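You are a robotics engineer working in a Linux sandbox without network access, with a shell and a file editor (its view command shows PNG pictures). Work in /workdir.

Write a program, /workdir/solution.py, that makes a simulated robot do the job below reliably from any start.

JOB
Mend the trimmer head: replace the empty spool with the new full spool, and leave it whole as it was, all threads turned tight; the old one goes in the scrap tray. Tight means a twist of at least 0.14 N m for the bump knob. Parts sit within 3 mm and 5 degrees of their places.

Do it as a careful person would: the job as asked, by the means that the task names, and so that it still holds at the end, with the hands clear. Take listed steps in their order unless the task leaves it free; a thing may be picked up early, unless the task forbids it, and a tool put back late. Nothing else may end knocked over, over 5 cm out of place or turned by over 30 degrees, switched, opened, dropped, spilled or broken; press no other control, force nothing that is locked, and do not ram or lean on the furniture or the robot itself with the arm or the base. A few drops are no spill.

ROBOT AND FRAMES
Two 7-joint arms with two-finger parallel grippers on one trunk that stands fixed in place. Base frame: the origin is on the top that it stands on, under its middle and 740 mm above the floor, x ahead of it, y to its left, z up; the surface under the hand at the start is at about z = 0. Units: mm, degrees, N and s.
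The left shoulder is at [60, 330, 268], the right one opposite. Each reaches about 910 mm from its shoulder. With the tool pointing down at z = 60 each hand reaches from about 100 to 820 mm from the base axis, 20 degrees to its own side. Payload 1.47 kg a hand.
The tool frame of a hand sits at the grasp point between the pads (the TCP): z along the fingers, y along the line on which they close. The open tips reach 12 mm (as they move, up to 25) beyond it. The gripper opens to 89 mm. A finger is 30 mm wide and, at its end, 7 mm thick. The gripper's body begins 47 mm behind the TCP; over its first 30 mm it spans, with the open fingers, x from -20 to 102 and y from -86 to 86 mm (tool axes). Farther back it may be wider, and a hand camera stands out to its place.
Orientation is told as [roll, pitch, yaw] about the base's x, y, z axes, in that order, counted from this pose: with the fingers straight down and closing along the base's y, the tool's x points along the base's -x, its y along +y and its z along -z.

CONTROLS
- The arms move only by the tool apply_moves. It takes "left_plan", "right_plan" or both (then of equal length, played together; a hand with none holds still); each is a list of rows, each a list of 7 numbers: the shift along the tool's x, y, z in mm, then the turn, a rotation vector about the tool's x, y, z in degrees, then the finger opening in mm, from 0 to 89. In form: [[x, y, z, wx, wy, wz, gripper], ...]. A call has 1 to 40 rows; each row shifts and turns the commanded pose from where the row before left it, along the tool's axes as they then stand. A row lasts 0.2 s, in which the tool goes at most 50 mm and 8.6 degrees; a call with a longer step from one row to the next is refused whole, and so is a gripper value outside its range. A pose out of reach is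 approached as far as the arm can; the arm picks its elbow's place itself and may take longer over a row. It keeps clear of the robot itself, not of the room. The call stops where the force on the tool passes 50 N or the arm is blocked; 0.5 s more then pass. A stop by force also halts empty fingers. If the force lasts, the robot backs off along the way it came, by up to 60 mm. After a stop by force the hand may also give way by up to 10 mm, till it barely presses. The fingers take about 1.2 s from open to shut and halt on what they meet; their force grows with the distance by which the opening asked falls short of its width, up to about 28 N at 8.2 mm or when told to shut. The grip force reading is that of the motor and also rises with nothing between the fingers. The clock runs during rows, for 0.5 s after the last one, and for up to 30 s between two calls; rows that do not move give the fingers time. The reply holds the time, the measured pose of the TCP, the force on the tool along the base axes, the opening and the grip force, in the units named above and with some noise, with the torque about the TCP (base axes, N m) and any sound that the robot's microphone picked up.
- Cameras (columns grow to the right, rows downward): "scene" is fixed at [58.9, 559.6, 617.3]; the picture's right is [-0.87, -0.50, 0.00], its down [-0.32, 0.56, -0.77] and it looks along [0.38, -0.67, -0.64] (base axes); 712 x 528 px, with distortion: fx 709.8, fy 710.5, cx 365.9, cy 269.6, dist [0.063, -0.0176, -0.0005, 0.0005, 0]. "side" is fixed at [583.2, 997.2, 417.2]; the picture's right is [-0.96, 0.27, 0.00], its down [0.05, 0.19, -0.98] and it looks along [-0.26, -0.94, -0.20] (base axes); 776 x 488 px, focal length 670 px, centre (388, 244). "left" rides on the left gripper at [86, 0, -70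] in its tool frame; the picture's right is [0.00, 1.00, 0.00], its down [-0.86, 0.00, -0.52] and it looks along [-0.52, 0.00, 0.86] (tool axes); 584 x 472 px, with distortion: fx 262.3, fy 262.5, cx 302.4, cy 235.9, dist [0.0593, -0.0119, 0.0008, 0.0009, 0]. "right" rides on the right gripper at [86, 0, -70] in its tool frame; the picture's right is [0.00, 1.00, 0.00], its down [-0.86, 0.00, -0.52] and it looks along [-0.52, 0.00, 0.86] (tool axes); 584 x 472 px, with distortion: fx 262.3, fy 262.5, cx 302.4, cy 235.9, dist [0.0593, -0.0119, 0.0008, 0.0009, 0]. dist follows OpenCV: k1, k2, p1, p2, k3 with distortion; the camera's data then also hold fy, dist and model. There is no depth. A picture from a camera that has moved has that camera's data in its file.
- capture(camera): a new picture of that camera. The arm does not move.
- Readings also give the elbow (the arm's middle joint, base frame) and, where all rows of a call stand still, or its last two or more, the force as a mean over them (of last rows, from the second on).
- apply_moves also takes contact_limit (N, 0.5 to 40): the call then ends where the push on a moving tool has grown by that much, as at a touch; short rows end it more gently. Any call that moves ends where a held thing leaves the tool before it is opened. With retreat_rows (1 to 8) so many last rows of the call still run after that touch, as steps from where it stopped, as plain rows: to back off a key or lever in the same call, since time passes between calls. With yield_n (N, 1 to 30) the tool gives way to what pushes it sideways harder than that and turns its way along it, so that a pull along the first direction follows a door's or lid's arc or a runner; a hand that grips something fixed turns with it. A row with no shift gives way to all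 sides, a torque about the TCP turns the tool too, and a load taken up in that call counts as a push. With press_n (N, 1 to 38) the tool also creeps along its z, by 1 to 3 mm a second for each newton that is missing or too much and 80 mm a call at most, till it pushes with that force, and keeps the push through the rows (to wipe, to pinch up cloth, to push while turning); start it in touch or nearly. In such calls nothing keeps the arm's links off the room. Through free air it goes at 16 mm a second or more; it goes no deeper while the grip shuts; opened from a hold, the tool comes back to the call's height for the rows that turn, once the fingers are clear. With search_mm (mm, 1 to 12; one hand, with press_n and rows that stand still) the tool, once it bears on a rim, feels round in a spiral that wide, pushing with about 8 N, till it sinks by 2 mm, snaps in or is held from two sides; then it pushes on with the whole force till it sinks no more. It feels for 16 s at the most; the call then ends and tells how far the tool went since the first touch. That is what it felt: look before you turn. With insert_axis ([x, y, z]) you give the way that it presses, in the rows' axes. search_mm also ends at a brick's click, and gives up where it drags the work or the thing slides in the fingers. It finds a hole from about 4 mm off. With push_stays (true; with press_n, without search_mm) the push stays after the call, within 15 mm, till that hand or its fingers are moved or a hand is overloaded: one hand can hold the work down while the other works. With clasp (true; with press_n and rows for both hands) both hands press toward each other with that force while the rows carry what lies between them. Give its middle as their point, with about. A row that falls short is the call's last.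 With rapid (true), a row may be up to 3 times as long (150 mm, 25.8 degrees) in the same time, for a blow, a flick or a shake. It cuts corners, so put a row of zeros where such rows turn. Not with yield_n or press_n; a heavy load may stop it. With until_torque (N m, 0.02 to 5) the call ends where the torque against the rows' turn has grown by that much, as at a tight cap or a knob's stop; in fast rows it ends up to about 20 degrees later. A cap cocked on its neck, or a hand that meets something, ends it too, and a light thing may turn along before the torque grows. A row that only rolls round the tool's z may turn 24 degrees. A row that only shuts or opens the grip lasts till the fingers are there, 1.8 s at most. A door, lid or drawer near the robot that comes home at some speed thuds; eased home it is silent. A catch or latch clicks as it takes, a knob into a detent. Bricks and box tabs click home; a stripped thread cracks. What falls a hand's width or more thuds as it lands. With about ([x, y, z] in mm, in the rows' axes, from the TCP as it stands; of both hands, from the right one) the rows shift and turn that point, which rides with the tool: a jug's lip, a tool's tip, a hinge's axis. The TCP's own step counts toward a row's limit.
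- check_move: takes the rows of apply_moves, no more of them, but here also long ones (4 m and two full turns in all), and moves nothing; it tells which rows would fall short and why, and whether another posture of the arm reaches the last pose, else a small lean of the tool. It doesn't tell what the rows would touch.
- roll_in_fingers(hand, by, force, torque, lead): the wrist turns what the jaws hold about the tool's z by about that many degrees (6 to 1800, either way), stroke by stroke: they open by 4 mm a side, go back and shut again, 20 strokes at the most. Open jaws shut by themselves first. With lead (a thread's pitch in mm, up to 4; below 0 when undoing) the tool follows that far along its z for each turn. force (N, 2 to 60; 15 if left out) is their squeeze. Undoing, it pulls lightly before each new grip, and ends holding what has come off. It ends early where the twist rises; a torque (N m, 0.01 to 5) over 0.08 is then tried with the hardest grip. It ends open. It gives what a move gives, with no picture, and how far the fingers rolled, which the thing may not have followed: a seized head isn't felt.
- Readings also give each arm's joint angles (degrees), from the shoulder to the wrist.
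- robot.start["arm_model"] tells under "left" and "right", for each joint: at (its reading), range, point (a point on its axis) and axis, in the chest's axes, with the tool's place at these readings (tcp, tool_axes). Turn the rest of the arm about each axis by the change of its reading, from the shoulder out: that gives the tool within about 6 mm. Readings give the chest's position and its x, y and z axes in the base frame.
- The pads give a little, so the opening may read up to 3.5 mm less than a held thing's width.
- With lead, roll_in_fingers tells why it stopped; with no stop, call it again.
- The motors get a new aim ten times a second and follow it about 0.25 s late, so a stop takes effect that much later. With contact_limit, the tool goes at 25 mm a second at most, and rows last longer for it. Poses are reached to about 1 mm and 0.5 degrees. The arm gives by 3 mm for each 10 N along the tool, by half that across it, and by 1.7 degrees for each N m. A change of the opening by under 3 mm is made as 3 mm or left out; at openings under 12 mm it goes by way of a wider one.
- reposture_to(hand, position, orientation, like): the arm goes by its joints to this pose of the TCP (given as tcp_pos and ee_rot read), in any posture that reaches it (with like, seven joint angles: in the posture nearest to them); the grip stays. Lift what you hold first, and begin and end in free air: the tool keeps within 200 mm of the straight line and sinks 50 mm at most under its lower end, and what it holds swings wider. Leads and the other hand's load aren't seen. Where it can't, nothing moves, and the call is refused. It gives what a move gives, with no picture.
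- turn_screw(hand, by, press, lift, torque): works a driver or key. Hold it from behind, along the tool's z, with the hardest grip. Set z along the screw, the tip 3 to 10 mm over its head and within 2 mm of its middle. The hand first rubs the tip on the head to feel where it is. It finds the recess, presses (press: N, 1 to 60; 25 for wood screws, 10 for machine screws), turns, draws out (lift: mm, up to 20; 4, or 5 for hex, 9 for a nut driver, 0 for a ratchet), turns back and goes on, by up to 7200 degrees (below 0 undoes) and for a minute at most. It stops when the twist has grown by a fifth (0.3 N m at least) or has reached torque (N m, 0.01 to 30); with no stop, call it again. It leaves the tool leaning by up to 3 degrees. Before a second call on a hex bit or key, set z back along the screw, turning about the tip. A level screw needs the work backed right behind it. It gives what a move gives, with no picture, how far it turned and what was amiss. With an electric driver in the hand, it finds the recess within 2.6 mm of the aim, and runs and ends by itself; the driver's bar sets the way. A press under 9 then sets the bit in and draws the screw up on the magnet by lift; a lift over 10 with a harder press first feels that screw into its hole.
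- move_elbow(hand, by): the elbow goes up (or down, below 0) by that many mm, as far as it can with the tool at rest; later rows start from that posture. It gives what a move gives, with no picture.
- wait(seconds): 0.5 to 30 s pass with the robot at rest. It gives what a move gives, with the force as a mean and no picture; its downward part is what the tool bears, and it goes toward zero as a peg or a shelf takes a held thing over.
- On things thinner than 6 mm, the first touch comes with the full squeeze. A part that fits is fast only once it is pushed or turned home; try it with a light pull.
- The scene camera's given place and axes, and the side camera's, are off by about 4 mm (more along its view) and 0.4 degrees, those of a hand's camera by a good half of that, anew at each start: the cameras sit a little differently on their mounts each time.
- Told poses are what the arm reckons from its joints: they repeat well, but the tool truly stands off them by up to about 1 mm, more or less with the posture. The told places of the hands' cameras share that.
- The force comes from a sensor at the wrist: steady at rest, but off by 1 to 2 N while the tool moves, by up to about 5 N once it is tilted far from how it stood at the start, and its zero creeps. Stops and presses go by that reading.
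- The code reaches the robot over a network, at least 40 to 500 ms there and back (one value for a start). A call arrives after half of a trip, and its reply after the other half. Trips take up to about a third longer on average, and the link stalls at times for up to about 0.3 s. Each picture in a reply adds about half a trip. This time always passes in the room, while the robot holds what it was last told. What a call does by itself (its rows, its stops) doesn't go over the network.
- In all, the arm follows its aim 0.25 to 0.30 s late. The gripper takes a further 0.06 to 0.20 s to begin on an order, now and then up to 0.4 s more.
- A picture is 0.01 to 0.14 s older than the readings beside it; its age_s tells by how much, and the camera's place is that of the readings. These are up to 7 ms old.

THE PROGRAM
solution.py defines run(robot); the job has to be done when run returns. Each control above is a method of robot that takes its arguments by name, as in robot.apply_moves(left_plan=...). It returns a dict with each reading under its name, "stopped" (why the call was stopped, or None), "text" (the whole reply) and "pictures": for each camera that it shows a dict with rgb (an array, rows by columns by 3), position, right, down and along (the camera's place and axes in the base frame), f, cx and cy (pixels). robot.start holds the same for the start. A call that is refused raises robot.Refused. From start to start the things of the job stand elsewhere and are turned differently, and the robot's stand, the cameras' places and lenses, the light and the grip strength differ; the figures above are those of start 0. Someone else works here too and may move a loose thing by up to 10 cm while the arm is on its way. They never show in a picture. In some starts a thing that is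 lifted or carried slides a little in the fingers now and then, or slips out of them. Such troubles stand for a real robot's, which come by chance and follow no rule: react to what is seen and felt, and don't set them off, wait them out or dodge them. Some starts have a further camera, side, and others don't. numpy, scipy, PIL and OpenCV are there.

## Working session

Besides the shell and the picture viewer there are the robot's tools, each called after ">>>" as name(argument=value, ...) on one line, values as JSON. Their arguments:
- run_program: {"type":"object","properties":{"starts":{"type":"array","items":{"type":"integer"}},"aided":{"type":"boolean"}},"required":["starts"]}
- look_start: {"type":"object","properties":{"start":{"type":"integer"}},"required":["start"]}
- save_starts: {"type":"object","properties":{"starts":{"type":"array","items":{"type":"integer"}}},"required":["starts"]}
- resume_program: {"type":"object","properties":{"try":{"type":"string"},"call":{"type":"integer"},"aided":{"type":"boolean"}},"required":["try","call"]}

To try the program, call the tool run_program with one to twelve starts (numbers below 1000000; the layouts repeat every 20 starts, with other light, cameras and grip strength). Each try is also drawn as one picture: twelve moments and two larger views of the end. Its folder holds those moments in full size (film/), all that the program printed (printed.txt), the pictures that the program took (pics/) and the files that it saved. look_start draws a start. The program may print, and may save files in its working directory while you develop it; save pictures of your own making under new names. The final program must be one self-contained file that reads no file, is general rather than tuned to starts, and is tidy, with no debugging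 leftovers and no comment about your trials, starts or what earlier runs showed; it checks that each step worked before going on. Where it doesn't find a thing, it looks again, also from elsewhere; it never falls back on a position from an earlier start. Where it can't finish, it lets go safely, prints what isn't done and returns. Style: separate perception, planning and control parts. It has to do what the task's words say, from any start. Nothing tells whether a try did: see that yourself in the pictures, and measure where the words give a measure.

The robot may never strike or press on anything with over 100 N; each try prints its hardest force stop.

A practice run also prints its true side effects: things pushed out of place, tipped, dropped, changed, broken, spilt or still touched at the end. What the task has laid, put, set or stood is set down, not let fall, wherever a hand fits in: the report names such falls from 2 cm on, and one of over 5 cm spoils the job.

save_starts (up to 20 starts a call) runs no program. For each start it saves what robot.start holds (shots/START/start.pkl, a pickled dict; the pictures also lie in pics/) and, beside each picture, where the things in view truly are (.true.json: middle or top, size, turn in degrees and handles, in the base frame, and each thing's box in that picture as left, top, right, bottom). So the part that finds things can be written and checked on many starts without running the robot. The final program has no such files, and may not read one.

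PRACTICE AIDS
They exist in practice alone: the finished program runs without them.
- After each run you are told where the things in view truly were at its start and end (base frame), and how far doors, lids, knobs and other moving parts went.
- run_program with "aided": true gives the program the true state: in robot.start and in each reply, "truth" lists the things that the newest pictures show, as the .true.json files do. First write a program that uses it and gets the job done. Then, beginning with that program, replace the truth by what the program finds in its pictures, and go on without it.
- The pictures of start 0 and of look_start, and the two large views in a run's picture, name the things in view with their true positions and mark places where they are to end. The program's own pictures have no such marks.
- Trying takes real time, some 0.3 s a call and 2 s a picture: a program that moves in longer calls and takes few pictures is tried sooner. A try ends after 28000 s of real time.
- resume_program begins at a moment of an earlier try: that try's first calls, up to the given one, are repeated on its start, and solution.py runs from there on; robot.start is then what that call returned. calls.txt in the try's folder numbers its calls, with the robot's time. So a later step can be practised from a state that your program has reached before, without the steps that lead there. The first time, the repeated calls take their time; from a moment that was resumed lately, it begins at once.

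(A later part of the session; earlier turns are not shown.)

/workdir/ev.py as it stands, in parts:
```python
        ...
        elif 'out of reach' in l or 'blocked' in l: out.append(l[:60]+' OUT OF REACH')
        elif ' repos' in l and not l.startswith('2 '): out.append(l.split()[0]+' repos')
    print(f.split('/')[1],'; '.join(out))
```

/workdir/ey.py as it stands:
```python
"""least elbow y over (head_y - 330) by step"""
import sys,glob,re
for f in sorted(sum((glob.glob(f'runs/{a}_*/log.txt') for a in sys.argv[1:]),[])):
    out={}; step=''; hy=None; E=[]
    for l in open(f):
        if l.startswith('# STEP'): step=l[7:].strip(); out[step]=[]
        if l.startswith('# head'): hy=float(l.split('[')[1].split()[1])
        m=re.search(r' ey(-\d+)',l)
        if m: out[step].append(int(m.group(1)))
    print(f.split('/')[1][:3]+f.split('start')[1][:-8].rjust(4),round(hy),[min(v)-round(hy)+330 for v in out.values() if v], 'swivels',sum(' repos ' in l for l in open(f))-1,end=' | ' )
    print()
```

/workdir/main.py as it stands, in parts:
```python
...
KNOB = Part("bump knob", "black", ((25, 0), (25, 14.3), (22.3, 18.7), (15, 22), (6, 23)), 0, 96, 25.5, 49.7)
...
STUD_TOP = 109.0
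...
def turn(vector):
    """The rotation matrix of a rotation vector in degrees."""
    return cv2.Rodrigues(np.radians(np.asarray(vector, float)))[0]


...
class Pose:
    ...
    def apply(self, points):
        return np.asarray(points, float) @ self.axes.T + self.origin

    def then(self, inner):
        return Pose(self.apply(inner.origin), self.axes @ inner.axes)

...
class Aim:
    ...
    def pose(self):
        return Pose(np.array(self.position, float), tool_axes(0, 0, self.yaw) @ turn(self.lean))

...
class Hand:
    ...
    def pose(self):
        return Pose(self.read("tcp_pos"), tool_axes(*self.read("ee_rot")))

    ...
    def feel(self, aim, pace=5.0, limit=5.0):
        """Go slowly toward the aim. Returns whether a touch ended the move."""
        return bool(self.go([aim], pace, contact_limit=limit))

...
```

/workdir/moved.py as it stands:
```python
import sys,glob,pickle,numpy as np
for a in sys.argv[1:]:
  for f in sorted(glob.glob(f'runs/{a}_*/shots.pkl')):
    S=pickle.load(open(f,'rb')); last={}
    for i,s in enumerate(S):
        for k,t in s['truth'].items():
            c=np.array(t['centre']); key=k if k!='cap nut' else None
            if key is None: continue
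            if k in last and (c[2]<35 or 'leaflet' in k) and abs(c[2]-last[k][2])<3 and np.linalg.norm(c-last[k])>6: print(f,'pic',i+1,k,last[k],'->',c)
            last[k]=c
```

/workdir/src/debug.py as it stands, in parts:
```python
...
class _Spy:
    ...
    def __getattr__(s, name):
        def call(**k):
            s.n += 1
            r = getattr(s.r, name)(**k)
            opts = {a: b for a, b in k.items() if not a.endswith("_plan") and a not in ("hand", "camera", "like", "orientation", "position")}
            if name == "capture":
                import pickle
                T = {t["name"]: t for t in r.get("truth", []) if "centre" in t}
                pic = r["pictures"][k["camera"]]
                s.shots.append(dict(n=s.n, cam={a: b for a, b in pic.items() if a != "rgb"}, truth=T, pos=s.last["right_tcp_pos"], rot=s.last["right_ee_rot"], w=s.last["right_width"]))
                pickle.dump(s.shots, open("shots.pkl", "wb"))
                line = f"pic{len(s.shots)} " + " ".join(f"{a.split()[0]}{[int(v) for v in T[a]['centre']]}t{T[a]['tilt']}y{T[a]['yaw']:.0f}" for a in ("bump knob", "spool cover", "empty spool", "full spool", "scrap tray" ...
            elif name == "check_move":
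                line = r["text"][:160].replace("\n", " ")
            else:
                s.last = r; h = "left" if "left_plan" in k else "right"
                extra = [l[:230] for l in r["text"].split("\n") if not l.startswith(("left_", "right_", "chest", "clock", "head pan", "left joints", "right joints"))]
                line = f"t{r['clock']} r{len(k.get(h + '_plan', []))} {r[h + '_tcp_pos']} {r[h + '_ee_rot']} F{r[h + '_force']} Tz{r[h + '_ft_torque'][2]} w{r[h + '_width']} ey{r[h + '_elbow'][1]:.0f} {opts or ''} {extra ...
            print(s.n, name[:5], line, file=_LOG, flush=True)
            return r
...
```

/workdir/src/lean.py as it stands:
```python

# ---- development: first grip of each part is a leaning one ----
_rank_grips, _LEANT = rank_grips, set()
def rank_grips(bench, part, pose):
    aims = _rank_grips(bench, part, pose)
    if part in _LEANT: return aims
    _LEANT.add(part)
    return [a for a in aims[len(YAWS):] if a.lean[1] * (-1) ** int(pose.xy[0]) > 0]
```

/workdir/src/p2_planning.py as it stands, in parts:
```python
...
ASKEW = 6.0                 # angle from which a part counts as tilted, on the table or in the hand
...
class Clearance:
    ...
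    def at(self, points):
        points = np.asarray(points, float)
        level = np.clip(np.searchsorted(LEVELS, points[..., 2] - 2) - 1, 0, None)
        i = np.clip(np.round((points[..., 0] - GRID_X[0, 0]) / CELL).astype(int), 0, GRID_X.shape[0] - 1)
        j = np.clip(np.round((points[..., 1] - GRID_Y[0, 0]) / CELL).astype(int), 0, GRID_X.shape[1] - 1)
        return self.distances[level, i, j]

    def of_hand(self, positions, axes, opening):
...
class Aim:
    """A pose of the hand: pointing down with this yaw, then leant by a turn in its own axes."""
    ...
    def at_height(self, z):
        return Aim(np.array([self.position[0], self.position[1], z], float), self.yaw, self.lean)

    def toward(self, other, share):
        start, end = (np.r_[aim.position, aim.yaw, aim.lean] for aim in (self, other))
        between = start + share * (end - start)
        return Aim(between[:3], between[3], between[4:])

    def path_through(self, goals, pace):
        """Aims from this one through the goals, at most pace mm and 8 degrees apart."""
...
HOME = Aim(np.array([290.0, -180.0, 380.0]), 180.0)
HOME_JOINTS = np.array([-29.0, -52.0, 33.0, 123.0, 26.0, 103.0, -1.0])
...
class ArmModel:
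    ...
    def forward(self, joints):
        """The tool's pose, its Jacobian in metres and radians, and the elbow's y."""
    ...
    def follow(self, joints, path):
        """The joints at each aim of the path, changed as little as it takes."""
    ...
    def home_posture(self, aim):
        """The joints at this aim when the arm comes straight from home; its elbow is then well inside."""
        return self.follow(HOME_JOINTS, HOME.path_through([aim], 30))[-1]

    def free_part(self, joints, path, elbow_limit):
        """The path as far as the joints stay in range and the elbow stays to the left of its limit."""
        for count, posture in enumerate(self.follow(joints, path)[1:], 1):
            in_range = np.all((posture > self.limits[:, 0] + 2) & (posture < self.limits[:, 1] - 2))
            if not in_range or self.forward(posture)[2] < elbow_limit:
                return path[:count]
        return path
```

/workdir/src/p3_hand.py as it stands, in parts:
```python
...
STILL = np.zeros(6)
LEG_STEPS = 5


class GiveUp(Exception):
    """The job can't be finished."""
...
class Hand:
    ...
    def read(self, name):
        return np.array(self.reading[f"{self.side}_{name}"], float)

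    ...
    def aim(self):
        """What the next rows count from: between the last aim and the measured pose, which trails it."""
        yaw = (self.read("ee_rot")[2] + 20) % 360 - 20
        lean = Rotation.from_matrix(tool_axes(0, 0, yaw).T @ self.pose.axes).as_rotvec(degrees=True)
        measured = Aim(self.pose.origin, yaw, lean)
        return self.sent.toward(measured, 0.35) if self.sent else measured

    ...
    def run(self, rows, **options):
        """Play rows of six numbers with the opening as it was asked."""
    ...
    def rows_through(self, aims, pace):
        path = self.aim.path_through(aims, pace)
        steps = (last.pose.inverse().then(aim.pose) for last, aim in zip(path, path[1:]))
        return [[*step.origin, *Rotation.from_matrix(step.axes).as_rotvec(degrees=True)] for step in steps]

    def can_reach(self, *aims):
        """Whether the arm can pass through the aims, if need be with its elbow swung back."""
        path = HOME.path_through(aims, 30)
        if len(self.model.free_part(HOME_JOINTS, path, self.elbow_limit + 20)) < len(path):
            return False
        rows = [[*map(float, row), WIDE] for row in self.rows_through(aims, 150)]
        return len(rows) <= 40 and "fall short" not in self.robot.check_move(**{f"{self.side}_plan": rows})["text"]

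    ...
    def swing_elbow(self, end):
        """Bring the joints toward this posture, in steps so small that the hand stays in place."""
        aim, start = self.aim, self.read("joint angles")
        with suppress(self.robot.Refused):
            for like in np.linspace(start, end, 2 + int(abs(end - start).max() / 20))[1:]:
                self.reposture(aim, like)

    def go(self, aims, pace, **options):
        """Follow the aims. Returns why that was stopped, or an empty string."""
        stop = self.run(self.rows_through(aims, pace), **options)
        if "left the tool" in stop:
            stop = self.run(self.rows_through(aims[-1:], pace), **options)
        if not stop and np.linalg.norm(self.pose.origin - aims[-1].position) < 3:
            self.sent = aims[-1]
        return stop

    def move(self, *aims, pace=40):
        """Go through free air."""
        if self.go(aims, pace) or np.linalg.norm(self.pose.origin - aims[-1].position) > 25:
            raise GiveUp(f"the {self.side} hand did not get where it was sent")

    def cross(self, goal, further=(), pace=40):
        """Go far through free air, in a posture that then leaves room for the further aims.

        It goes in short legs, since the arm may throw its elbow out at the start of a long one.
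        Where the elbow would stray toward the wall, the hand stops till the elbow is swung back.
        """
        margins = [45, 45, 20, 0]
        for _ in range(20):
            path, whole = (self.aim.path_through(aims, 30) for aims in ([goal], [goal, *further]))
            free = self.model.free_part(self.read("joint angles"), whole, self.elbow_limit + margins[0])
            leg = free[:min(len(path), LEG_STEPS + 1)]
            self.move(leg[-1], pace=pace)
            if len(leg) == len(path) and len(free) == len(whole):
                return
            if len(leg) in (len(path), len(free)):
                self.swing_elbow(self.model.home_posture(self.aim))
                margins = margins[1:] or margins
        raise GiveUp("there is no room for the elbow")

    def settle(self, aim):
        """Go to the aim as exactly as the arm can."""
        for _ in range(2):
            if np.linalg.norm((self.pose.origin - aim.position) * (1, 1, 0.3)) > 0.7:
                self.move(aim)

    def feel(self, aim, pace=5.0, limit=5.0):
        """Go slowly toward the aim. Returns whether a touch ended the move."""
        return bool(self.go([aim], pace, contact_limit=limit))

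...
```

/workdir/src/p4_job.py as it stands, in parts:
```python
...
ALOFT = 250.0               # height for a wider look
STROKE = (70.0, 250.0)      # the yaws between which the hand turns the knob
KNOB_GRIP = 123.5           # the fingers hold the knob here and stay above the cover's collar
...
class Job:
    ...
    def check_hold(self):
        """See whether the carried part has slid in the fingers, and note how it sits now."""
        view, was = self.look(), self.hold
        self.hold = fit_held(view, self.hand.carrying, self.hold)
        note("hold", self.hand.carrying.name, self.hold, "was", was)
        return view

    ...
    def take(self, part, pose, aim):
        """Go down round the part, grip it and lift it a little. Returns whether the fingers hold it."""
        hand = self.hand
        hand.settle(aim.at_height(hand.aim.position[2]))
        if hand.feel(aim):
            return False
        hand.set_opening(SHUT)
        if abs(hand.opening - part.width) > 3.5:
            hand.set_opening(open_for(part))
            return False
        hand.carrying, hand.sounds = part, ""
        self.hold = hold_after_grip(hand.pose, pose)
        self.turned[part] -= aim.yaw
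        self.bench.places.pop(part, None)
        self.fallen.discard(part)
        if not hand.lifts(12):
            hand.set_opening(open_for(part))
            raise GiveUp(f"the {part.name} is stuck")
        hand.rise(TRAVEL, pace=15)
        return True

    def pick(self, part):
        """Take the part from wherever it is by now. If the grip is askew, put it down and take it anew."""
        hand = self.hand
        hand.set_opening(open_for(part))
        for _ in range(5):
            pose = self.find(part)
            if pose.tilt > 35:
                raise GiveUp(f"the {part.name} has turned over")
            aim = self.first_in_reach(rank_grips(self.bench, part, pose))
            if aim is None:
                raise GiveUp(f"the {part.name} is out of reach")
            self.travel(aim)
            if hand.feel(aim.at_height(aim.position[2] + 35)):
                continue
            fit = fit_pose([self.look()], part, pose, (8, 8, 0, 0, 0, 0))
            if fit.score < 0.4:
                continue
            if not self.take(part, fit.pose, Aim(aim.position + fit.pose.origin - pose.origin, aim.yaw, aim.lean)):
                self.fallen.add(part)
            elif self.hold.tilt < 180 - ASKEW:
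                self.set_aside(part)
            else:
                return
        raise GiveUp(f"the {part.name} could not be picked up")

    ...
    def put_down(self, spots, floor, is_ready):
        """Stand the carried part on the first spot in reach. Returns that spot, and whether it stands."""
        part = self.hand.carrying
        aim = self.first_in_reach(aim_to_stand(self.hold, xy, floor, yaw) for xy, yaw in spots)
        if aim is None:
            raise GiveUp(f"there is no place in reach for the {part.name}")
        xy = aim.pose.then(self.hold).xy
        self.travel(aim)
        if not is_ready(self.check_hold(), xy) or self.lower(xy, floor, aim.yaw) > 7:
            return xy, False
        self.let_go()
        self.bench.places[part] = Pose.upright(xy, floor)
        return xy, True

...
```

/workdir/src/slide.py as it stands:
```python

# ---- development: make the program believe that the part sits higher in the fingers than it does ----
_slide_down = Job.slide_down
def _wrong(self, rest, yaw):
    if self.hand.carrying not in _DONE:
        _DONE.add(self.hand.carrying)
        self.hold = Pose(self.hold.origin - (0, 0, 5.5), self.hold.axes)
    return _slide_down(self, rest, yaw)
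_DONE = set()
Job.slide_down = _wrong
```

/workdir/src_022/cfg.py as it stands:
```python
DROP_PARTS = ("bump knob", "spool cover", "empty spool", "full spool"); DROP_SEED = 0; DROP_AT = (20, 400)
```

View /workdir/runs/034_start2/film.png

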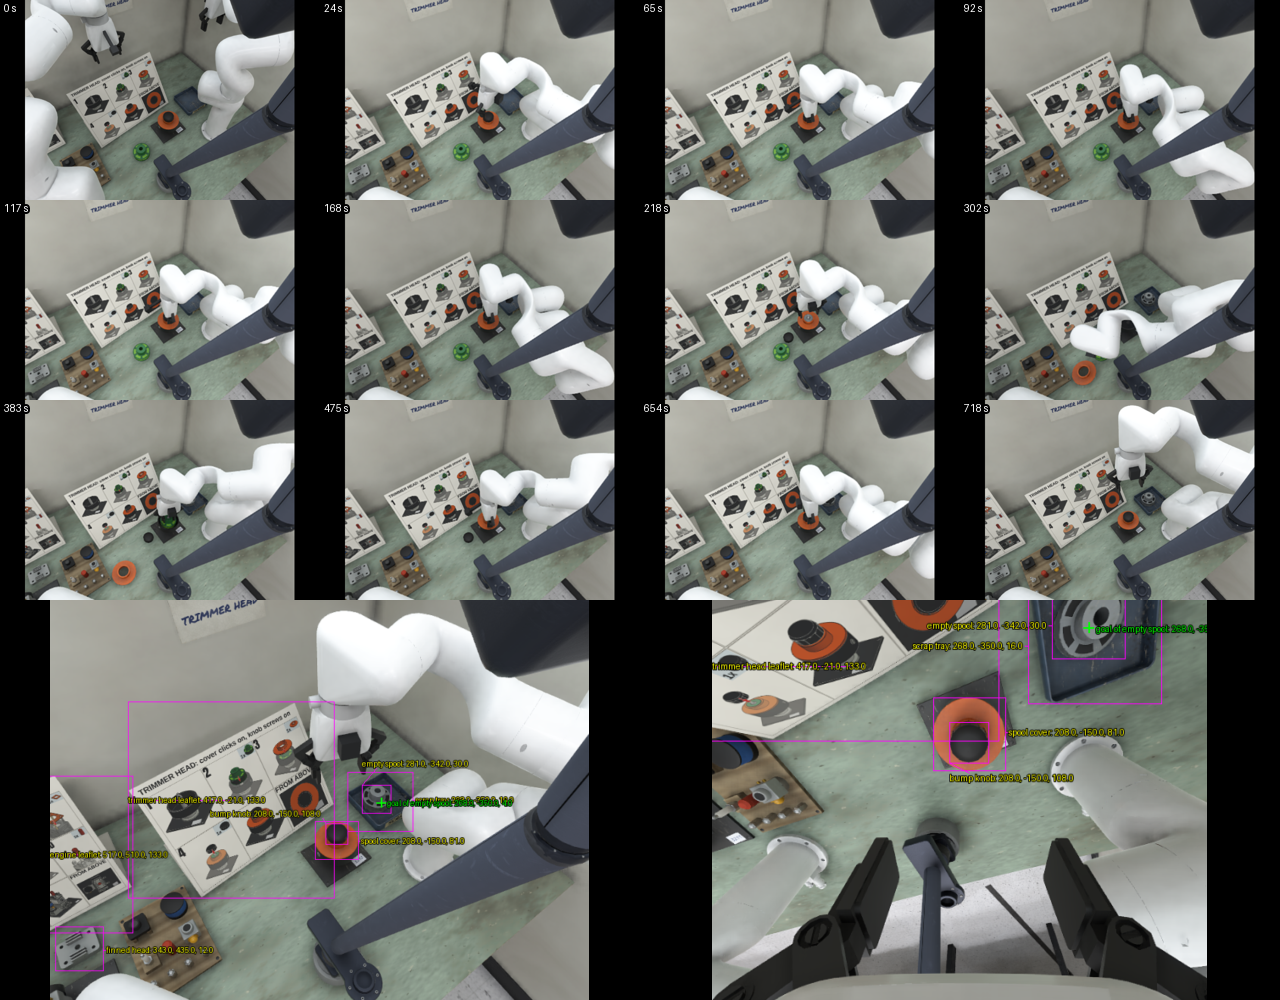

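```bash
cd /workdir; cat > sub.py <<'EOF'
def sub(p,*pairs):
    s=open(p).read()
    for a,b in pairs:
        if isinstance(a,tuple): a=s[s.index(a[0]):s.index(a[1]) if a[1] else None]
        assert s.count(a)==1,(p,a,s.count(a))
        s=s.replace(a,b)
    open(p,'w').write(s)
EOF
python3 - <<'EOF'
from sub import sub
sub('src/p2_planning.py',
(("    def free_part(",None),'''    def outmost_elbow(self, joints, path):
        """The elbow's least y along the path, or minus infinity if a joint would leave its range."""
        postures = self.follow(joints, path)[1:]
        if np.any(postures < self.limits[:, 0] + 2) or np.any(postures > self.limits[:, 1] - 2):
            return -np.inf
        return min(self.forward(posture)[2] for posture in postures)


'''))
sub('src/p3_hand.py',
("LEG_STEPS = 5\n","LEG = 150.0                 # the longest way that the hand goes in one call\n"),
('''        path = HOME.path_through(aims, 30)
        if len(self.model.free_part(HOME_JOINTS, path, self.elbow_limit + 20)) < len(path):
''','''        if self.model.outmost_elbow(HOME_JOINTS, HOME.path_through(aims, 30)) < self.elbow_limit + 20:
'''),
("    def can_reach(self",'''    def elbow_room(self, *aims):
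        """How far the elbow would stay from its limit on the way through the aims."""
        return self.model.outmost_elbow(self.read("joint angles"), self.aim.path_through(aims, 30)) - self.elbow_limit

    def can_reach(self'''),
(("    def cross(self","    def settle(self"),'''    def cross(self, goal, further=(), pace=40):
        """Go far through free air, in a posture that then leaves room for the further aims.

        It goes in short legs, since the arm may throw its elbow out at the start of a long one. An elbow
        that would stray toward the wall is swung back; while the mast hinders that, the hand doesn't turn.
        """
        for _ in range(12):
            if self.elbow_room(goal, *further) < 45:
                self.swing_elbow(self.model.home_posture(self.aim))
            start, roomy = self.aim, self.elbow_room(goal, *further) > 10
            legs = 1 + int(np.linalg.norm(goal.position - start.position) / LEG)
            leg = start.toward(goal if roomy else Aim(goal.position, start.yaw, goal.lean), 1 / legs)
            if self.elbow_room(leg) < -10:
                break
            self.move(leg, pace=pace)
            if roomy and legs == 1:
                return
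        raise GiveUp("there is no room for the elbow")

'''))
sub('src/p4_job.py',
("            elif self.hold.tilt < 180 - ASKEW:","            elif part is KNOB and self.hold.tilt < 180 - ASKEW:"),
("If the grip is askew, put it down and take it anew.","A knob held askew can't be turned, so it is taken anew."))
EOF
sed -i 's/h = "left" if "left_plan" in k else "right"/h = "left" if "left_plan" in k or k.get("hand") == "left" else "right"/' src/debug.py
python3 build.py debug.py lean.py
```

```text
(no output)
```

>>> run_program(starts=[103,2,14,6], aided=true)

```text
start 103: the program ran to its end; ended at 623 s after 345 calls; force stops 0; side effects: none; picture: runs/035_start103/film.png
truly, at the start (base frame, mm): full spool middle [179.0, 184.0, 26.0], turned 63.0 degrees; spool cover middle [258.0, -50.0, 81.0], turned -90.0 degrees; bump knob middle [258.0, -50.0, 108.0], turned -90.0 degrees; scrap top [318.0, -250.0, 4.0], turned -90.0 degrees; trimmer head leaflet middle [516.0, -128.0, 133.0], turned -88.0 degrees; scrap tray middle [318.0, -250.0, 16.0], turned -90.0 degrees; air filter pod middle [354.0, 335.0, 28.0], turned -90.0 degrees; carburetor middle [272.0, 329.0, 32.0], turned -90.0 degrees; cap nut middle [222.0, 321.0, 20.0], turned -90.0 degrees
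truly, at the end (base frame, mm): full spool middle [258.0, -49.0, 70.0], turned 47.0 degrees; spool cover middle [258.0, -50.0, 81.0], turned -90.0 degrees; bump knob middle [258.0, -50.0, 108.0], turned 128.0 degrees; empty spool middle [318.0, -248.0, 30.0], turned -130.0 degrees; scrap top [318.0, -250.0, 4.0], turned -90.0 degrees; trimmer head leaflet middle [516.0, -128.0, 133.0], turned -88.0 degrees; scrap tray middle [318.0, -250.0, 16.0], turned -90.0 degrees; engine leaflet middle [566.0, 610.0, 133.0], turned -90.0 degrees; reed block middle [354.0, 417.0, 28.0], turned -90.0 degrees; small spark plug middle [270.0, 421.0, 39.0], turned -90.0 degrees; finned head middle [393.0, 535.0, 12.0], turned 0.0 degrees
The spool is changed and the knob is tight.

start 2: the program ran to its end; ended at 590 s after 334 calls; force stops 0; side effects: none; picture: runs/035_start2/film.png
truly, at the start (base frame, mm): full spool middle [169.0, 30.0, 26.0], turned 129.0 degrees; spool cover middle [208.0, -150.0, 81.0], turned -90.0 degrees; bump knob middle [208.0, -150.0, 108.0], turned -90.0 degrees; scrap top [268.0, -350.0, 4.0], turned -90.0 degrees; trimmer head leaflet middle [412.0, -28.0, 133.0], turned -85.0 degrees; scrap tray middle [268.0, -350.0, 16.0], turned -90.0 degrees; air filter pod middle [304.0, 235.0, 28.0], turned -90.0 degrees
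truly, at the end (base frame, mm): full spool middle [209.0, -150.0, 70.0], turned 129.0 degrees; spool cover middle [208.0, -150.0, 81.0], turned -90.0 degrees; bump knob middle [208.0, -150.0, 108.0], turned -52.0 degrees; empty spool middle [282.0, -342.0, 30.0], turned -130.0 degrees; scrap top [268.0, -350.0, 4.0], turned -90.0 degrees; trimmer head leaflet middle [412.0, -28.0, 133.0], turned -85.0 degrees; scrap tray middle [268.0, -350.0, 16.0], turned -90.0 degrees; engine leaflet middle [517.0, 510.0, 133.0], turned -90.0 degrees; finned head middle [343.0, 435.0, 12.0], turned 0.0 degrees
The spool is changed and the knob is tight.

start 14: the program ran to its end; ended at 547 s after 348 calls; force stops 0; side effects: none; picture: runs/035_start14/film.png
truly, at the start (base frame, mm): full spool middle [174.0, 155.0, 26.0], turned 158.0 degrees; spool cover middle [258.0, -50.0, 81.0], turned -90.0 degrees; bump knob middle [258.0, -50.0, 108.0], turned -90.0 degrees; scrap top [318.0, -250.0, 4.0], turned -90.0 degrees; trimmer head leaflet middle [529.0, 6.0, 133.0], turned -92.0 degrees; scrap tray middle [318.0, -250.0, 16.0], turned -90.0 degrees; air filter pod middle [354.0, 335.0, 28.0], turned -90.0 degrees; carburetor middle [272.0, 329.0, 32.0], turned -90.0 degrees; plug cap middle [270.0, 377.0, 30.0], turned -90.0 degrees; reed block middle [354.0, 417.0, 28.0], turned -90.0 degrees
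truly, at the end (base frame, mm): full spool middle [258.0, -50.0, 70.0], turned 150.0 degrees; spool cover middle [258.0, -50.0, 81.0], turned -90.0 degrees; bump knob middle [258.0, -50.0, 108.0], turned -6.0 degrees; empty spool middle [314.0, -248.0, 30.0], turned -130.0 degrees; scrap top [318.0, -250.0, 4.0], turned -90.0 degrees; trimmer head leaflet middle [529.0, 6.0, 133.0], turned -92.0 degrees; scrap tray middle [318.0, -250.0, 16.0], turned -90.0 degrees; engine leaflet middle [567.0, 610.0, 133.0], turned -90.0 degrees; reed block middle [354.0, 417.0, 28.0], turned -90.0 degrees; small spark plug middle [270.0, 421.0, 39.0], turned -90.0 degrees; finned head middle [393.0, 535.0, 12.0], turned 0.0 degrees; plug cap middle [270.0, 377.0, 30.0], turned -90.0 degrees
The spool is changed and the knob is tight.

start 6: the program ran to its end; ended at 549 s after 340 calls; force stops 0; side effects: none; picture: runs/035_start6/film.png
truly, at the start (base frame, mm): full spool middle [182.0, 94.0, 26.0], turned -142.0 degrees; spool cover middle [258.0, -50.0, 81.0], turned -90.0 degrees; bump knob middle [258.0, -50.0, 108.0], turned -90.0 degrees; scrap top [318.0, -250.0, 4.0], turned -90.0 degrees; trimmer head leaflet middle [540.0, -156.0, 133.0], turned -94.0 degrees; scrap tray middle [318.0, -250.0, 16.0], turned -90.0 degrees; air filter pod middle [354.0, 335.0, 28.0], turned -90.0 degrees; carburetor middle [272.0, 329.0, 32.0], turned -90.0 degrees
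truly, at the end (base frame, mm): full spool middle [259.0, -50.0, 70.0], turned -142.0 degrees; spool cover middle [258.0, -50.0, 81.0], turned -96.0 degrees; bump knob middle [258.0, -50.0, 108.0], turned 39.0 degrees; empty spool middle [318.0, -242.0, 30.0], turned -134.0 degrees; scrap top [318.0, -250.0, 4.0], turned -90.0 degrees; scrap tray middle [318.0, -250.0, 16.0], turned -90.0 degrees; trimmer head leaflet middle [540.0, -156.0, 133.0], turned -94.0 degrees; engine leaflet middle [566.0, 610.0, 133.0], turned -90.0 degrees; reed block middle [354.0, 417.0, 28.0], turned -90.0 degrees; small spark plug middle [270.0, 421.0, 39.0], turned -90.0 degrees; finned head middle [393.0, 535.0, 12.0], turned 0.0 degrees
The spool is changed and the knob is tight.
```

```bash
cd /workdir; sed -i "s/elif ' repos' in l and not l.startswith('2 '): out.append(l.split()\[0\]+' repos')/elif False: pass/" ev.py; python3 ev.py 035; python3 ey.py 035; python3 moved.py 035
```

```text
035_start103 hold bump knob [ 0.   0.  22.4] ax[0. 0.] was [ 0.   0.  19.6] ax[0. 0.]
035_start14 above 8.00 in put in the full spool; hold bump knob [10.3  0.  33.8] ax[-20.  -0.] was [10.3  0.  28.5] ax[-20.  -0.]
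035_start2 
035_start6 
035 103 -50 [172, 136, 116, 148, 147, 87, 97, 106] swivels 10 | 
035  14 -50 [171, 134, 98, 98, 160, 92, 100, 106] swivels 11 | 
035   2 -150 [271, 168, 199, 210, 124, 148, 106, 121] swivels 7 | 
035   6 -51 [172, 138, 116, 95, 189, 98, 99, 97] swivels 7 | 
```

```bash
cd /workdir; python3 - <<'EOF'
from sub import sub
sub('src/p4_job.py',
('''                self.check_hold()
                if hand.pose.then(self.hold).origin[2] < rest + 3.5:
                    return True
''',''))
EOF
echo 'DROP_PARTS = ("bump knob", "spool cover", "empty spool", "full spool"); DROP_SEED = 1; DROP_AT = (40, 260)' > src/cfg.py
python3 build.py debug.py slide.py cfg.py drop.py; cat falls.py
```

```text
import sys,glob,re
for f in sorted(glob.glob(f'runs/{sys.argv[1]}_*/log.txt')):
    last=''
    for l in open(f):
        l=l.strip()
        if ' captu pic' in l: last=l
        if l.startswith('# ! lost'): print(f.split('/')[1][4:],'LOST',l[9:].split('ax')[0])
        if l.startswith('# ! fallen'):
            k=l.split()[3]; m=re.search(k+r'\[[^y]*',last)
            print('      ',last.split()[2],m.group(0) if m else None,'|',re.sub(r'ax\[[^]]*\]','',l[11:]).split(' ',2)[-1])
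```

>>> run_program(starts=[21,24,26,28,30,31], aided=true)

```text
start 21: the program ran to its end; ended at 540 s after 350 calls; force stops 0; side effects: none; picture: runs/036_start21/film.png
truly, at the start (base frame, mm): full spool middle [210.0, 136.0, 26.0], turned -15.0 degrees; spool cover middle [258.0, -50.0, 81.0], turned -90.0 degrees; bump knob middle [258.0, -50.0, 108.0], turned -90.0 degrees; scrap top [318.0, -250.0, 4.0], turned -90.0 degrees; trimmer head leaflet middle [538.0, -92.0, 133.0], turned -81.0 degrees; air filter pod middle [354.0, 335.0, 28.0], turned -90.0 degrees; carburetor middle [272.0, 329.0, 32.0], turned -90.0 degrees; scrap tray middle [318.0, -250.0, 16.0], turned -90.0 degrees; cap nut middle [222.0, 321.0, 20.0], turned -90.0 degrees; plug cap middle [270.0, 377.0, 30.0], turned -90.0 degrees; cap nut middle [222.0, 357.0, 20.0], turned -90.0 degrees; reed block middle [354.0, 417.0, 28.0], turned -90.0 degrees; small spark plug middle [270.0, 421.0, 39.0], turned -90.0 degrees; cap nut middle [222.0, 393.0, 20.0], turned -90.0 degrees
truly, at the end (base frame, mm): full spool middle [258.0, -50.0, 70.0], turned 0.0 degrees; spool cover middle [258.0, -50.0, 81.0], turned -115.0 degrees; bump knob middle [152.0, 77.0, 12.0], turned 60.0 degrees; empty spool middle [318.0, -245.0, 30.0], turned -84.0 degrees; scrap top [318.0, -250.0, 4.0], turned -90.0 degrees; trimmer head leaflet middle [538.0, -92.0, 133.0], turned -81.0 degrees; scrap tray middle [318.0, -250.0, 16.0], turned -90.0 degrees; engine leaflet middle [567.0, 610.0, 133.0], turned -90.0 degrees; reed block middle [354.0, 417.0, 28.0], turned -90.0 degrees; small spark plug middle [270.0, 421.0, 39.0], turned -90.0 degrees; finned head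 middle [393.0, 535.0, 12.0], turned 0.0 degrees; plug cap middle [270.0, 377.0, 30.0], turned -90.0 degrees
Stopped: the right hand did not get where it was sent. Not done: snap on the cover; screw the knob tight.

start 24: the program ran to its end; ended at 299 s after 207 calls; force stops 0; side effects: none; picture: runs/036_start24/film.png
truly, at the start (base frame, mm): full spool middle [294.0, 171.0, 26.0], turned 153.0 degrees; spool cover middle [208.0, -50.0, 81.0], turned -90.0 degrees; bump knob middle [208.0, -50.0, 108.0], turned -90.0 degrees; scrap top [268.0, -250.0, 4.0], turned -90.0 degrees; trimmer head leaflet middle [482.0, -124.0, 133.0], turned -87.0 degrees; scrap tray middle [268.0, -250.0, 16.0], turned -90.0 degrees; air filter pod middle [304.0, 335.0, 28.0], turned -90.0 degrees; carburetor middle [222.0, 329.0, 32.0], turned -90.0 degrees; plug cap middle [220.0, 377.0, 30.0], turned -90.0 degrees
truly, at the end (base frame, mm): full spool middle [294.0, 171.0, 26.0], turned 153.0 degrees; spool cover middle [168.0, 108.0, 13.0], turned -91.0 degrees; bump knob middle [393.0, 204.0, 12.0], turned 9.0 degrees; empty spool middle [257.0, -156.0, 45.0], turned -134.0 degrees; scrap top [268.0, -250.0, 4.0], turned -90.0 degrees; scrap tray middle [268.0, -250.0, 16.0], turned -90.0 degrees; trimmer head leaflet middle [482.0, -124.0, 133.0], turned -87.0 degrees; engine leaflet middle [517.0, 610.0, 133.0], turned -90.0 degrees; reed block middle [304.0, 417.0, 28.0], turned -90.0 degrees
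Stopped: the empty spool has turned over. Not done: scrap the empty spool; put in the full spool; snap on the cover; screw the knob tight.

start 26: the program ran to its end; ended at 181 s after 116 calls; force stops 0; side effects: none; picture: runs/036_start26/film.png
truly, at the start (base frame, mm): full spool middle [182.0, 94.0, 26.0], turned -142.0 degrees; spool cover middle [258.0, -50.0, 81.0], turned -90.0 degrees; bump knob middle [258.0, -50.0, 108.0], turned -90.0 degrees; scrap top [318.0, -250.0, 4.0], turned -90.0 degrees; trimmer head leaflet middle [540.0, -156.0, 133.0], turned -94.0 degrees; scrap tray middle [318.0, -250.0, 16.0], turned -90.0 degrees; air filter pod middle [354.0, 335.0, 28.0], turned -90.0 degrees; carburetor middle [272.0, 329.0, 32.0], turned -90.0 degrees; cap nut middle [222.0, 321.0, 20.0], turned -90.0 degrees
truly, at the end (base frame, mm): full spool middle [180.0, 93.0, 26.0], turned -143.0 degrees; spool cover middle [258.0, -50.0, 81.0], turned -90.0 degrees; bump knob middle [292.0, 109.0, 12.0], turned -148.0 degrees; empty spool middle [258.0, -50.0, 70.0], turned -90.0 degrees; scrap top [318.0, -250.0, 4.0], turned -90.0 degrees; carburetor middle [272.0, 329.0, 32.0], turned -90.0 degrees; cap nut middle [222.0, 321.0, 20.0], turned -90.0 degrees; cap nut middle [222.0, 357.0, 20.0], turned -90.0 degrees; air filter pod middle [354.0, 335.0, 28.0], turned -90.0 degrees; plug cap middle [270.0, 377.0, 30.0], turned -90.0 degrees; cap nut middle [222.0, 393.0, 20.0], turned -90.0 degrees; small spark plug middle [270.0, 421.0, 39.0], turned -90.0 degrees; engine leaflet middle [566.0, 610.0, 133.0], turned -90.0 degrees; cap nut middle [222.0, 429.0, 20.0], turned -90.0 degrees; reed block middle [354.0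, 417.0, 28.0], turned -90.0 degrees; finned head middle [393.0, 535.0, 12.0], turned 0.0 degrees
Stopped: the bump knob has turned over. Not done: take off the knob; take off the cover; scrap the empty spool; put in the full spool; snap on the cover; screw the knob tight.

start 28: the program ran to its end; ended at 479 s after 302 calls; force stops 0; side effects: none; picture: runs/036_start28/film.png
truly, at the start (base frame, mm): full spool middle [293.0, 113.0, 26.0], turned -43.0 degrees; spool cover middle [258.0, -50.0, 81.0], turned -90.0 degrees; bump knob middle [258.0, -50.0, 108.0], turned -90.0 degrees; scrap top [318.0, -250.0, 4.0], turned -90.0 degrees; trimmer head leaflet middle [536.0, -161.0, 133.0], turned -84.0 degrees; scrap tray middle [318.0, -250.0, 16.0], turned -90.0 degrees; air filter pod middle [354.0, 335.0, 28.0], turned -90.0 degrees; carburetor middle [272.0, 329.0, 32.0], turned -90.0 degrees
truly, at the end (base frame, mm): full spool middle [258.0, -49.0, 70.0], turned -36.0 degrees; spool cover middle [150.0, 84.0, 13.0], turned 163.0 degrees; bump knob middle [392.0, 141.0, 12.0], turned 179.0 degrees; empty spool middle [323.0, -253.0, 30.0], turned -112.0 degrees; scrap top [318.0, -250.0, 4.0], turned -90.0 degrees; engine leaflet middle [567.0, 610.0, 133.0], turned -90.0 degrees; reed block middle [354.0, 417.0, 28.0], turned -90.0 degrees; cap nut middle [222.0, 321.0, 20.0], turned -90.0 degrees; carburetor middle [272.0, 329.0, 32.0], turned -90.0 degrees; scrap tray middle [318.0, -250.0, 16.0], turned -90.0 degrees; small spark plug middle [270.0, 421.0, 39.0], turned -90.0 degrees; trimmer head leaflet middle [536.0, -161.0, 133.0], turned -84.0 degrees; finned head middle [393.0, 535.0, 12.0], turned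 0.0 degrees; plug cap middle [270.0, 377.0, 30.0], turned -90.0 degrees
Stopped: the spool cover has turned over. Not done: snap on the cover; screw the knob tight.

start 30: the program ran to its end; ended at 173 s after 114 calls; force stops 0; side effects: none; picture: runs/036_start30/film.png
truly, at the start (base frame, mm): full spool middle [272.0, 94.0, 26.0], turned 152.0 degrees; spool cover middle [308.0, -50.0, 81.0], turned -90.0 degrees; bump knob middle [308.0, -50.0, 108.0], turned -90.0 degrees; scrap top [368.0, -250.0, 4.0], turned -90.0 degrees; scrap tray middle [368.0, -250.0, 16.0], turned -90.0 degrees; trimmer head leaflet middle [603.0, -101.0, 133.0], turned -84.0 degrees; carburetor middle [322.0, 329.0, 32.0], turned -90.0 degrees; air filter pod middle [404.0, 335.0, 28.0], turned -90.0 degrees; cap nut middle [272.0, 321.0, 20.0], turned -90.0 degrees
truly, at the end (base frame, mm): full spool middle [272.0, 94.0, 26.0], turned 152.0 degrees; spool cover middle [308.0, -50.0, 81.0], turned -90.0 degrees; bump knob middle [342.0, 45.0, 12.0], turned -92.0 degrees; empty spool middle [308.0, -50.0, 70.0], turned -90.0 degrees; scrap top [368.0, -250.0, 4.0], turned -90.0 degrees; trimmer head leaflet middle [603.0, -101.0, 133.0], turned -84.0 degrees; carburetor middle [322.0, 329.0, 32.0], turned -90.0 degrees; small spark plug middle [320.0, 421.0, 39.0], turned -90.0 degrees; cap nut middle [272.0, 321.0, 20.0], turned -90.0 degrees; reed block middle [404.0, 417.0, 28.0], turned -90.0 degrees; air filter pod middle [404.0, 335.0, 28.0], turned -90.0 degrees; scrap tray middle [368.0, -250.0, 16.0], turned -90.0 degrees; plug cap middle [320.0, 377.0, 30.0], turned -90.0 degrees; engine leaflet middle [616.0, 610.0, 133.0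], turned -90.0 degrees; finned head middle [443.0, 535.0, 12.0], turned 0.0 degrees
Stopped: the bump knob has turned over. Not done: take off the knob; take off the cover; scrap the empty spool; put in the full spool; snap on the cover; screw the knob tight.

start 31: the program ran to its end; ended at 198 s after 116 calls; force stops 0; side effects: none; picture: runs/036_start31/film.png
truly, at the start (base frame, mm): full spool middle [207.0, 102.0, 26.0], turned -137.0 degrees; spool cover middle [308.0, -100.0, 81.0], turned -90.0 degrees; bump knob middle [308.0, -100.0, 108.0], turned -90.0 degrees; scrap top [368.0, -300.0, 4.0], turned -90.0 degrees; scrap tray middle [368.0, -300.0, 16.0], turned -90.0 degrees; trimmer head leaflet middle [587.0, -129.0, 133.0], turned -100.0 degrees; carburetor middle [322.0, 279.0, 32.0], turned -90.0 degrees
truly, at the end (base frame, mm): full spool middle [207.0, 102.0, 26.0], turned -137.0 degrees; spool cover middle [308.0, -100.0, 81.0], turned -90.0 degrees; bump knob middle [105.0, -84.0, 12.0], turned -94.0 degrees; empty spool middle [308.0, -100.0, 70.0], turned -90.0 degrees; scrap top [368.0, -300.0, 4.0], turned -90.0 degrees; cap nut middle [272.0, 271.0, 20.0], turned -90.0 degrees; carburetor middle [322.0, 279.0, 32.0], turned -90.0 degrees; engine leaflet middle [617.0, 560.0, 133.0], turned -90.0 degrees; small spark plug middle [320.0, 371.0, 39.0], turned -90.0 degrees; reed block middle [404.0, 367.0, 28.0], turned -90.0 degrees; cap nut middle [272.0, 307.0, 20.0], turned -90.0 degrees; finned head middle [443.0, 485.0, 12.0], turned 0.0 degrees; cylinder barrel middle [443.0, 625.0, 27.0], turned 180.0 degrees
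Stopped: the bump knob has turned over. Not done: take off the knob; take off the cover; scrap the empty spool; put in the full spool; snap on the cover; screw the knob tight.
```

```bash
cd /workdir; python3 ey.py 036; for d in runs/036_*; do echo $d; grep -E "^# (!|STEP|above)|heard: (thud|.*land)" $d/log.txt | cut -c1-100 | grep -v "^[0-9]" | sed 's/# //; s/ax\[[^]]*\]//; s/STEP/\n/' | tr '\n' ';' | cut -c1-1500; echo; done
```

```text
036  21 -50 [172, 138, 109, 121, 122, 85, 111] swivels 12 | 
036  24 -50 [172, 111, 140, 116, 113] swivels 4 | 
036  26 -50 [171, 136, 115] swivels 3 | 
036  28 -50 [170, 136, 118, 121, 109, 135, 105] swivels 6 | 
036  30 -50 [170, 157, 139] swivels 2 | 
036  31 -101 [223, 197, 175] swivels 3 | 
runs/036_start21
; find the things;; measure the head;; take off the knob;! lost bump knob [135.7  60.1 165.4] ;! fallen bump knob [137.9  60.9   0. ]  0.00 o0.97 f0.92 s1.00;; take off the cover;! lost spool cover [284.5  27.7 180.2] ;! fallen spool cover [307.1  59.4   3.2]  4.36 o1.00 f1.00 s1.00;; scrap the empty spool;! lost empty spool [ 317.  -243.5  179.5] ;! fallen empty spool [ 306.6 -135.2    4.4]  6.63 o0.89 f0.94 s1.00;; put in the full spool;! lost full spool [257.5 -49.7 180.9] ;! fallen full spool [171.7 189.2   0. ]  0.00 o0.98 f1.00 s0.99;above 6.50;above 0.31;; snap on the cover;! lost spool cover [278.   29.8 180.5] ;! fallen spool cover [287.   68.6   0. ]  0.00 o0.99 f1.00 s1.00;above 4.70;above -0.36;

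runs/036_start24
; find the things;; measure the head;; take off the knob;! lost bump knob [296.5  92.  161.1] ;! fallen bump knob [298.8  94.8   0. ]  0.00 o0.96 f0.95 s1.00;; take off the cover;! lost spool cover [167.2 108.  165.1] ;! fallen spool cover [168.5 107.5   0. ]  0.00 o0.95 f1.00 s1.00;; scrap the empty spool;! lost empty spool [ 276.8 -239.9  180.3] ;! fallen empty spool [ 257.2 -172.5   25.4]  41.22 o0.87 f0.89 s1.00;

runs/036_start26
; find the things;; measure the head;; take off the knob;! lost bump knob [225.6 140.5 181. ] ;! fallen bump knob [291.  109.5  23. ]  180.00 o0.93 f0.99 s1.00;

runs/036_start28
; find the things;; measure the head;; take off the knob;! lost bump knob [316.4  53.  180.1] ;! fallen bump knob [445.9 180.7   0. ]  0.00 o0.99 f0.87 s1.00;; take off the cover;! lost spool cover [168.1  91.7 165. ] ;! fallen spool cover [168.2  92.    0. ]  0.00 o1.00 f1.00 s1.00;; scrap the empty spool;! lost empty spool [ 314.2 -227.3  179.7] ;! fallen empty spool [348.1  52.2   0. ]  0.00 o0.91 f0.89 s0.86;; put in the full spool;! lost full spool [293. 114. 181.] ;! fallen full spool [310.4 134.5   0. ]  0.00 o0.97 f1.00 s1.00;above 5.30;above 1.94;; snap on the cover;! lost spool cover [214.1  20.7 179.5] ;! fallen spool cover [149.8  83.9  26. ]  180.00 o0.92 f1.00 s1.00;

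runs/036_start30
; find the things;; measure the head;; take off the knob;! lost bump knob [342.5  37.5 180.7] ;! fallen bump knob [343.3  45.6  23. ]  180.00 o0.68 f0.98 s1.00;

runs/036_start31
; find the things;; measure the head;; take off the knob;! lost bump knob [201.3  -3.3 180.4] ;! fallen bump knob [106.1 -84.7  23. ]  180.00 o0.94 f0.91 s1.00;
```

```bash
cd /workdir; tail -26 runs/036_start21/log.txt | cut -c1-330
```

```text
330 apply t505.9 r1 [258.0, -49.7, 148.2] [-0.1, 0.2, -118.2] F[0.4, 0.3, -0.2] Tz-0.01 w53.3 ey-253  
331 apply t508.4 r9 [257.8, -49.8, 104.0] [-0.1, 0.2, -118.3] F[0.5, -0.7, -0.3] Tz-0.01 w53.3 ey-242 {'contact_limit': 5.0} 
332 apply t509.7 r10 [257.7, -49.8, 102.7] [-0.1, 0.2, -118.2] F[0.2, -0.6, 0.7] Tz-0.02 w53.3 ey-242 {'contact_limit': 3.5} ["stopped in row 3 (right hand): the force on the tool changed by as much as was asked; the commanded pose now lies on the row's line, as far along as the tool got"]
# above 4.70
333 apply t511.0 r3 [257.9, -49.7, 102.6] [-0.1, 0.2, -118.2] F[-0.9, -1.8, 5.6] Tz-0.01 w53.3 ey-242 {'press_n': 5} 
334 apply t516.6 r3 [258.1, -50.9, 103.0] [-0.3, 0.5, -117.8] F[-1.0, 1.4, 0.9] Tz-0.02 w53.3 ey-245 {'press_n': 7, 'search_mm': 6} ['the right tool went since the first touch: [0.1, -1.1, 0.2]', 'stopped in row 3 (right hand): it sank and bears again, or is held from two sides; the commanded pose is now the measured one']
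335 apply t518.5 r6 [258.5, -51.3, 114.9] [-0.3, 0.5, -117.8] F[0.3, 0.2, -0.3] Tz-0.01 w53.3 ey-249 {'contact_limit': 20} 
336 apply t519.8 r3 [258.7, -51.0, 180.2] [-0.3, 0.5, -117.8] F[0.5, 0.4, 0.0] Tz-0.02 w53.3 ey-260  
337 apply t520.6 r1 [257.3, -49.4, 179.7] [0.2, 0.3, -118.2] F[0.5, 0.2, -0.2] Tz-0.01 w53.3 ey-259  
338 captu pic43 bump[152, 77, 12]t0y60 spool[258, -49, 159]t0y-115 empty[318, -245, 30]t0y-84 full[258, -50, 70]t0y0 scrap[318, -250, 16]t0y-90
# held spool cover [-0.2  0.1 33.7] ax[0.1 0. ] o0.90 f1.00 s0.81 [-0.1  0.1 33.6] ax[0. 0.] o0.90 f1.00 s0.81
# hold spool cover [-0.1  0.  33.7] ax[0.1 0. ] was [-0.1 -0.  28.5] ax[0.1 0. ]
339 apply t522.1 r2 [257.8, -49.6, 148.2] [0.1, 0.0, -118.3] F[0.2, 0.2, -0.2] Tz-0.01 w53.3 ey-255  
340 apply t524.4 r8 [257.4, -49.5, 110.4] [0.0, 0.1, -118.3] F[0.4, 0.2, -0.1] Tz-0.01 w53.3 ey-246 {'contact_limit': 5.0} 
341 apply t526.5 r11 [258.0, -49.8, 102.8] [0.1, 0.1, -118.3] F[0.1, -0.3, 1.1] Tz-0.01 w53.3 ey-245 {'contact_limit': 3.5} ["stopped in row 8 (right hand): the force on the tool changed by as much as was asked; the commanded pose now lies on the row's line, as far along as the tool got"]
# above -0.36
342 apply t527.8 r1 [258.0, -49.8, 102.8] [0.1, 0.1, -118.3] F[0.4, 0.2, 0.3] Tz-0.01 w70.3 ey-245  
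343 apply t528.7 r1 [257.6, -48.9, 100.3] [0.1, 0.1, -118.3] F[0.5, 0.2, 0.2] Tz-0.01 w70.3 ey-244  
344 apply t530.3 r6 [256.9, -48.7, 97.4] [-0.1, -0.3, -118.3] F[0.1, 0.1, 0.9] Tz-0.02 w70.3 ey-243 {'contact_limit': 3} ["stopped in row 5 (right hand): the force on the tool changed by as much as was asked; the commanded pose now lies on the row's line, as far along as the tool got"]
# cover touch 1.80
345 apply t533.1 r8 [258.6, -48.9, 96.2] [-0.3, -0.1, -118.6] F[-6.5, -6.8, 24.7] Tz-0.04 w69.6 ey-243 {'press_n': 20} ['heard: snap']
346 apply t535.1 r3 [258.1, -48.6, 97.4] [-0.1, 0.1, -118.2] F[0.2, -0.2, 4.8] Tz-0.02 w67.0 ey-245  ['stopped in row 3 (right hand): the held thing left the tool; the commanded pose is now the measured one']
347 apply t536.2 r2 [257.1, -49.1, 102.0] [-0.1, 0.2, -118.1] F[0.2, 0.2, 0.0] Tz-0.01 w66.2 ey-247  ['stopped in row 2 (right hand): the held thing left the tool; the commanded pose is now the measured one']
348 apply t537.3 r1 [256.8, -49.1, 102.1] [-0.1, 0.2, -118.1] F[0.3, 0.3, 0.2] Tz-0.02 w84.4 ey-247  
349 apply t538.5 r3 [257.6, -48.8, 180.5] [0.0, 0.3, -118.1] F[0.3, 0.0, 0.0] Tz-0.02 w84.4 ey-263  
350 apply t540.0 r4 [258.0, -49.1, 329.5] [-0.1, 0.3, -118.1] F[0.1, 0.6, 0.6] Tz-0.02 w84.4 ey-269  
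```

```bash
cd /workdir; python3 - <<'EOF'
from sub import sub
sub('src/p3_hand.py',
(("    def go(self","    def cross(self"),'''    def go(self, aim, pace, **options):
        """Go straight toward the aim. Returns why that was stopped, or an empty string."""
        for _ in range(5):
            stop = self.run(self.rows_through([aim], pace), **options)
            if "left the tool" not in stop:     # that is also told of a thing that was only pressed on
                break
        if not stop and np.linalg.norm(self.pose.origin - aim.position) < 3:
            self.sent = aim
        return stop

    def move(self, aim, pace=40):
        """Go through free air."""
        if self.go(aim, pace) or np.linalg.norm(self.pose.origin - aim.position) > 25:
            raise GiveUp(f"the {self.side} hand did not get where it was sent")

'''),
("self.go([aim], pace, contact_limit=limit)","self.go(aim, pace, contact_limit=limit)"))
EOF
grep -n "move(" src/p4_job.py | cut -c1-120
for d in runs/*; do if [ -f $d/log.txt ] && ! grep -q _Dropper $d/solution.py; then grep -B2 -A0 "left the tool" $d/log.txt | awk -v d=$d '/left the tool/{ if ($0 !~ /w(6[5-9]|7[0-9])\./) print d, substr(prev,1,70), "=>", substr($0,1,110)} {prev=$0}'; fi; done; ls -d runs/* | wc -l
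```

```text
59:        self.left.move(LEFT_PARKING)
189:            self.hand.move(aim.at_height(STUD_TOP + 35))
292:            hand.move(entry, pace=20)
312:            hand.move(self.over_head(seated + 9, yaw), pace=4)
323:        hand.move(self.over_head(z, yaw))
335:            hand.move(before)
runs/021_start51 # free 277 0 => 120 apply t189.1 r28 [344.2, 60.1, 128.8] [-0.1, 0.0, 159.9] F[0.2, -0.4, 0.2] Tz0.0 w30.1 ey-96 {'contact_lim
runs/023_start108 188 apply t286.8 r8 [258.8, -49.0, 91.1] [0.0, 0.0, 145.2] F[0.0, -0.5 => 189 apply t287.8 r4 [257.2, -51.1, 98.3] [0.0, 0.0, 145.2] F[0.6, -0.5, -0.6] Tz0.0 w62.8 ey-253  ['stopped in
runs/026_start125 190 apply t292.4 r8 [309.4, -97.3, 93.1] [0.1, -0.1, 160.3] F[-2.5, 1. => 191 apply t293.5 r3 [307.1, -102.2, 98.9] [-0.3, 0.1, 160.2] F[0.2, 0.9, 1.8] Tz-0.02 w60.1 ey-270  ['stopped 
runs/026_start127 184 apply t282.3 r8 [308.5, -147.6, 94.7] [0.4, 0.2, 160.0] F[-11.2, - => 185 apply t283.3 r3 [309.3, -146.5, 98.2] [0.3, 0.1, 160.0] F[-0.5, 1.4, 3.0] Tz-0.03 w63.5 ey-181  ['stopped 
runs/028_start114 133 apply t221.1 r6 [258.2, -49.9, 108.9] [0.1, -0.2, 160.4] F[0.3, 0. => 134 apply t222.7 r5 [258.7, -49.9, 180.5] [0.0, -0.1, 160.4] F[0.5, 1.3, 0.0] Tz-0.01 w7.7 ey-223  ['stopped i
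runs/034_start12 168 apply t259.7 r7 [85.2, 111.6, 71.0] [0.0, -19.9, -170.0] F[0.1, 0. => 169 apply t261.3 r8 [85.1, 112.0, 139.6] [-0.1, -19.9, -170.0] F[0.1, 0.2, 0.1] Tz0.01 w0.0 ey-204  ['stopped 
112
```

```bash
cd /workdir; python3 - <<'EOF'
from sub import sub
sub('src/p2_planning.py',
("        return self.distances[level, i, j]\n","        return self.distances[level, i, j] * (points[..., 2] > -2)\n"),
("    def toward(self, other",'''    def drawn_back(self, distance):
        return Aim(self.pose.apply((0, 0, -distance)), self.yaw, self.lean)

    def toward(self, other'''))
sub('src/p4_job.py',
("        hand.settle(aim.at_height(hand.aim.position[2]))\n","        hand.settle(aim.drawn_back(APPROACH))\n"),
("            if hand.feel(aim.at_height(aim.position[2] + 35)):","            if hand.feel(aim.drawn_back(APPROACH)):"),
("            self.hand.move(aim.at_height(STUD_TOP + 35))\n","            self.hand.move(aim.drawn_back(APPROACH))\n"),
("if pose.tilt > 35:","if pose.tilt > 50:"),
("STROKE = (","APPROACH = 35.0             # the last stretch of the way to a grip, which is gone by feel\nSTROKE = ("))
EOF
python3 build.py debug.py
```

```text
(no output)
```

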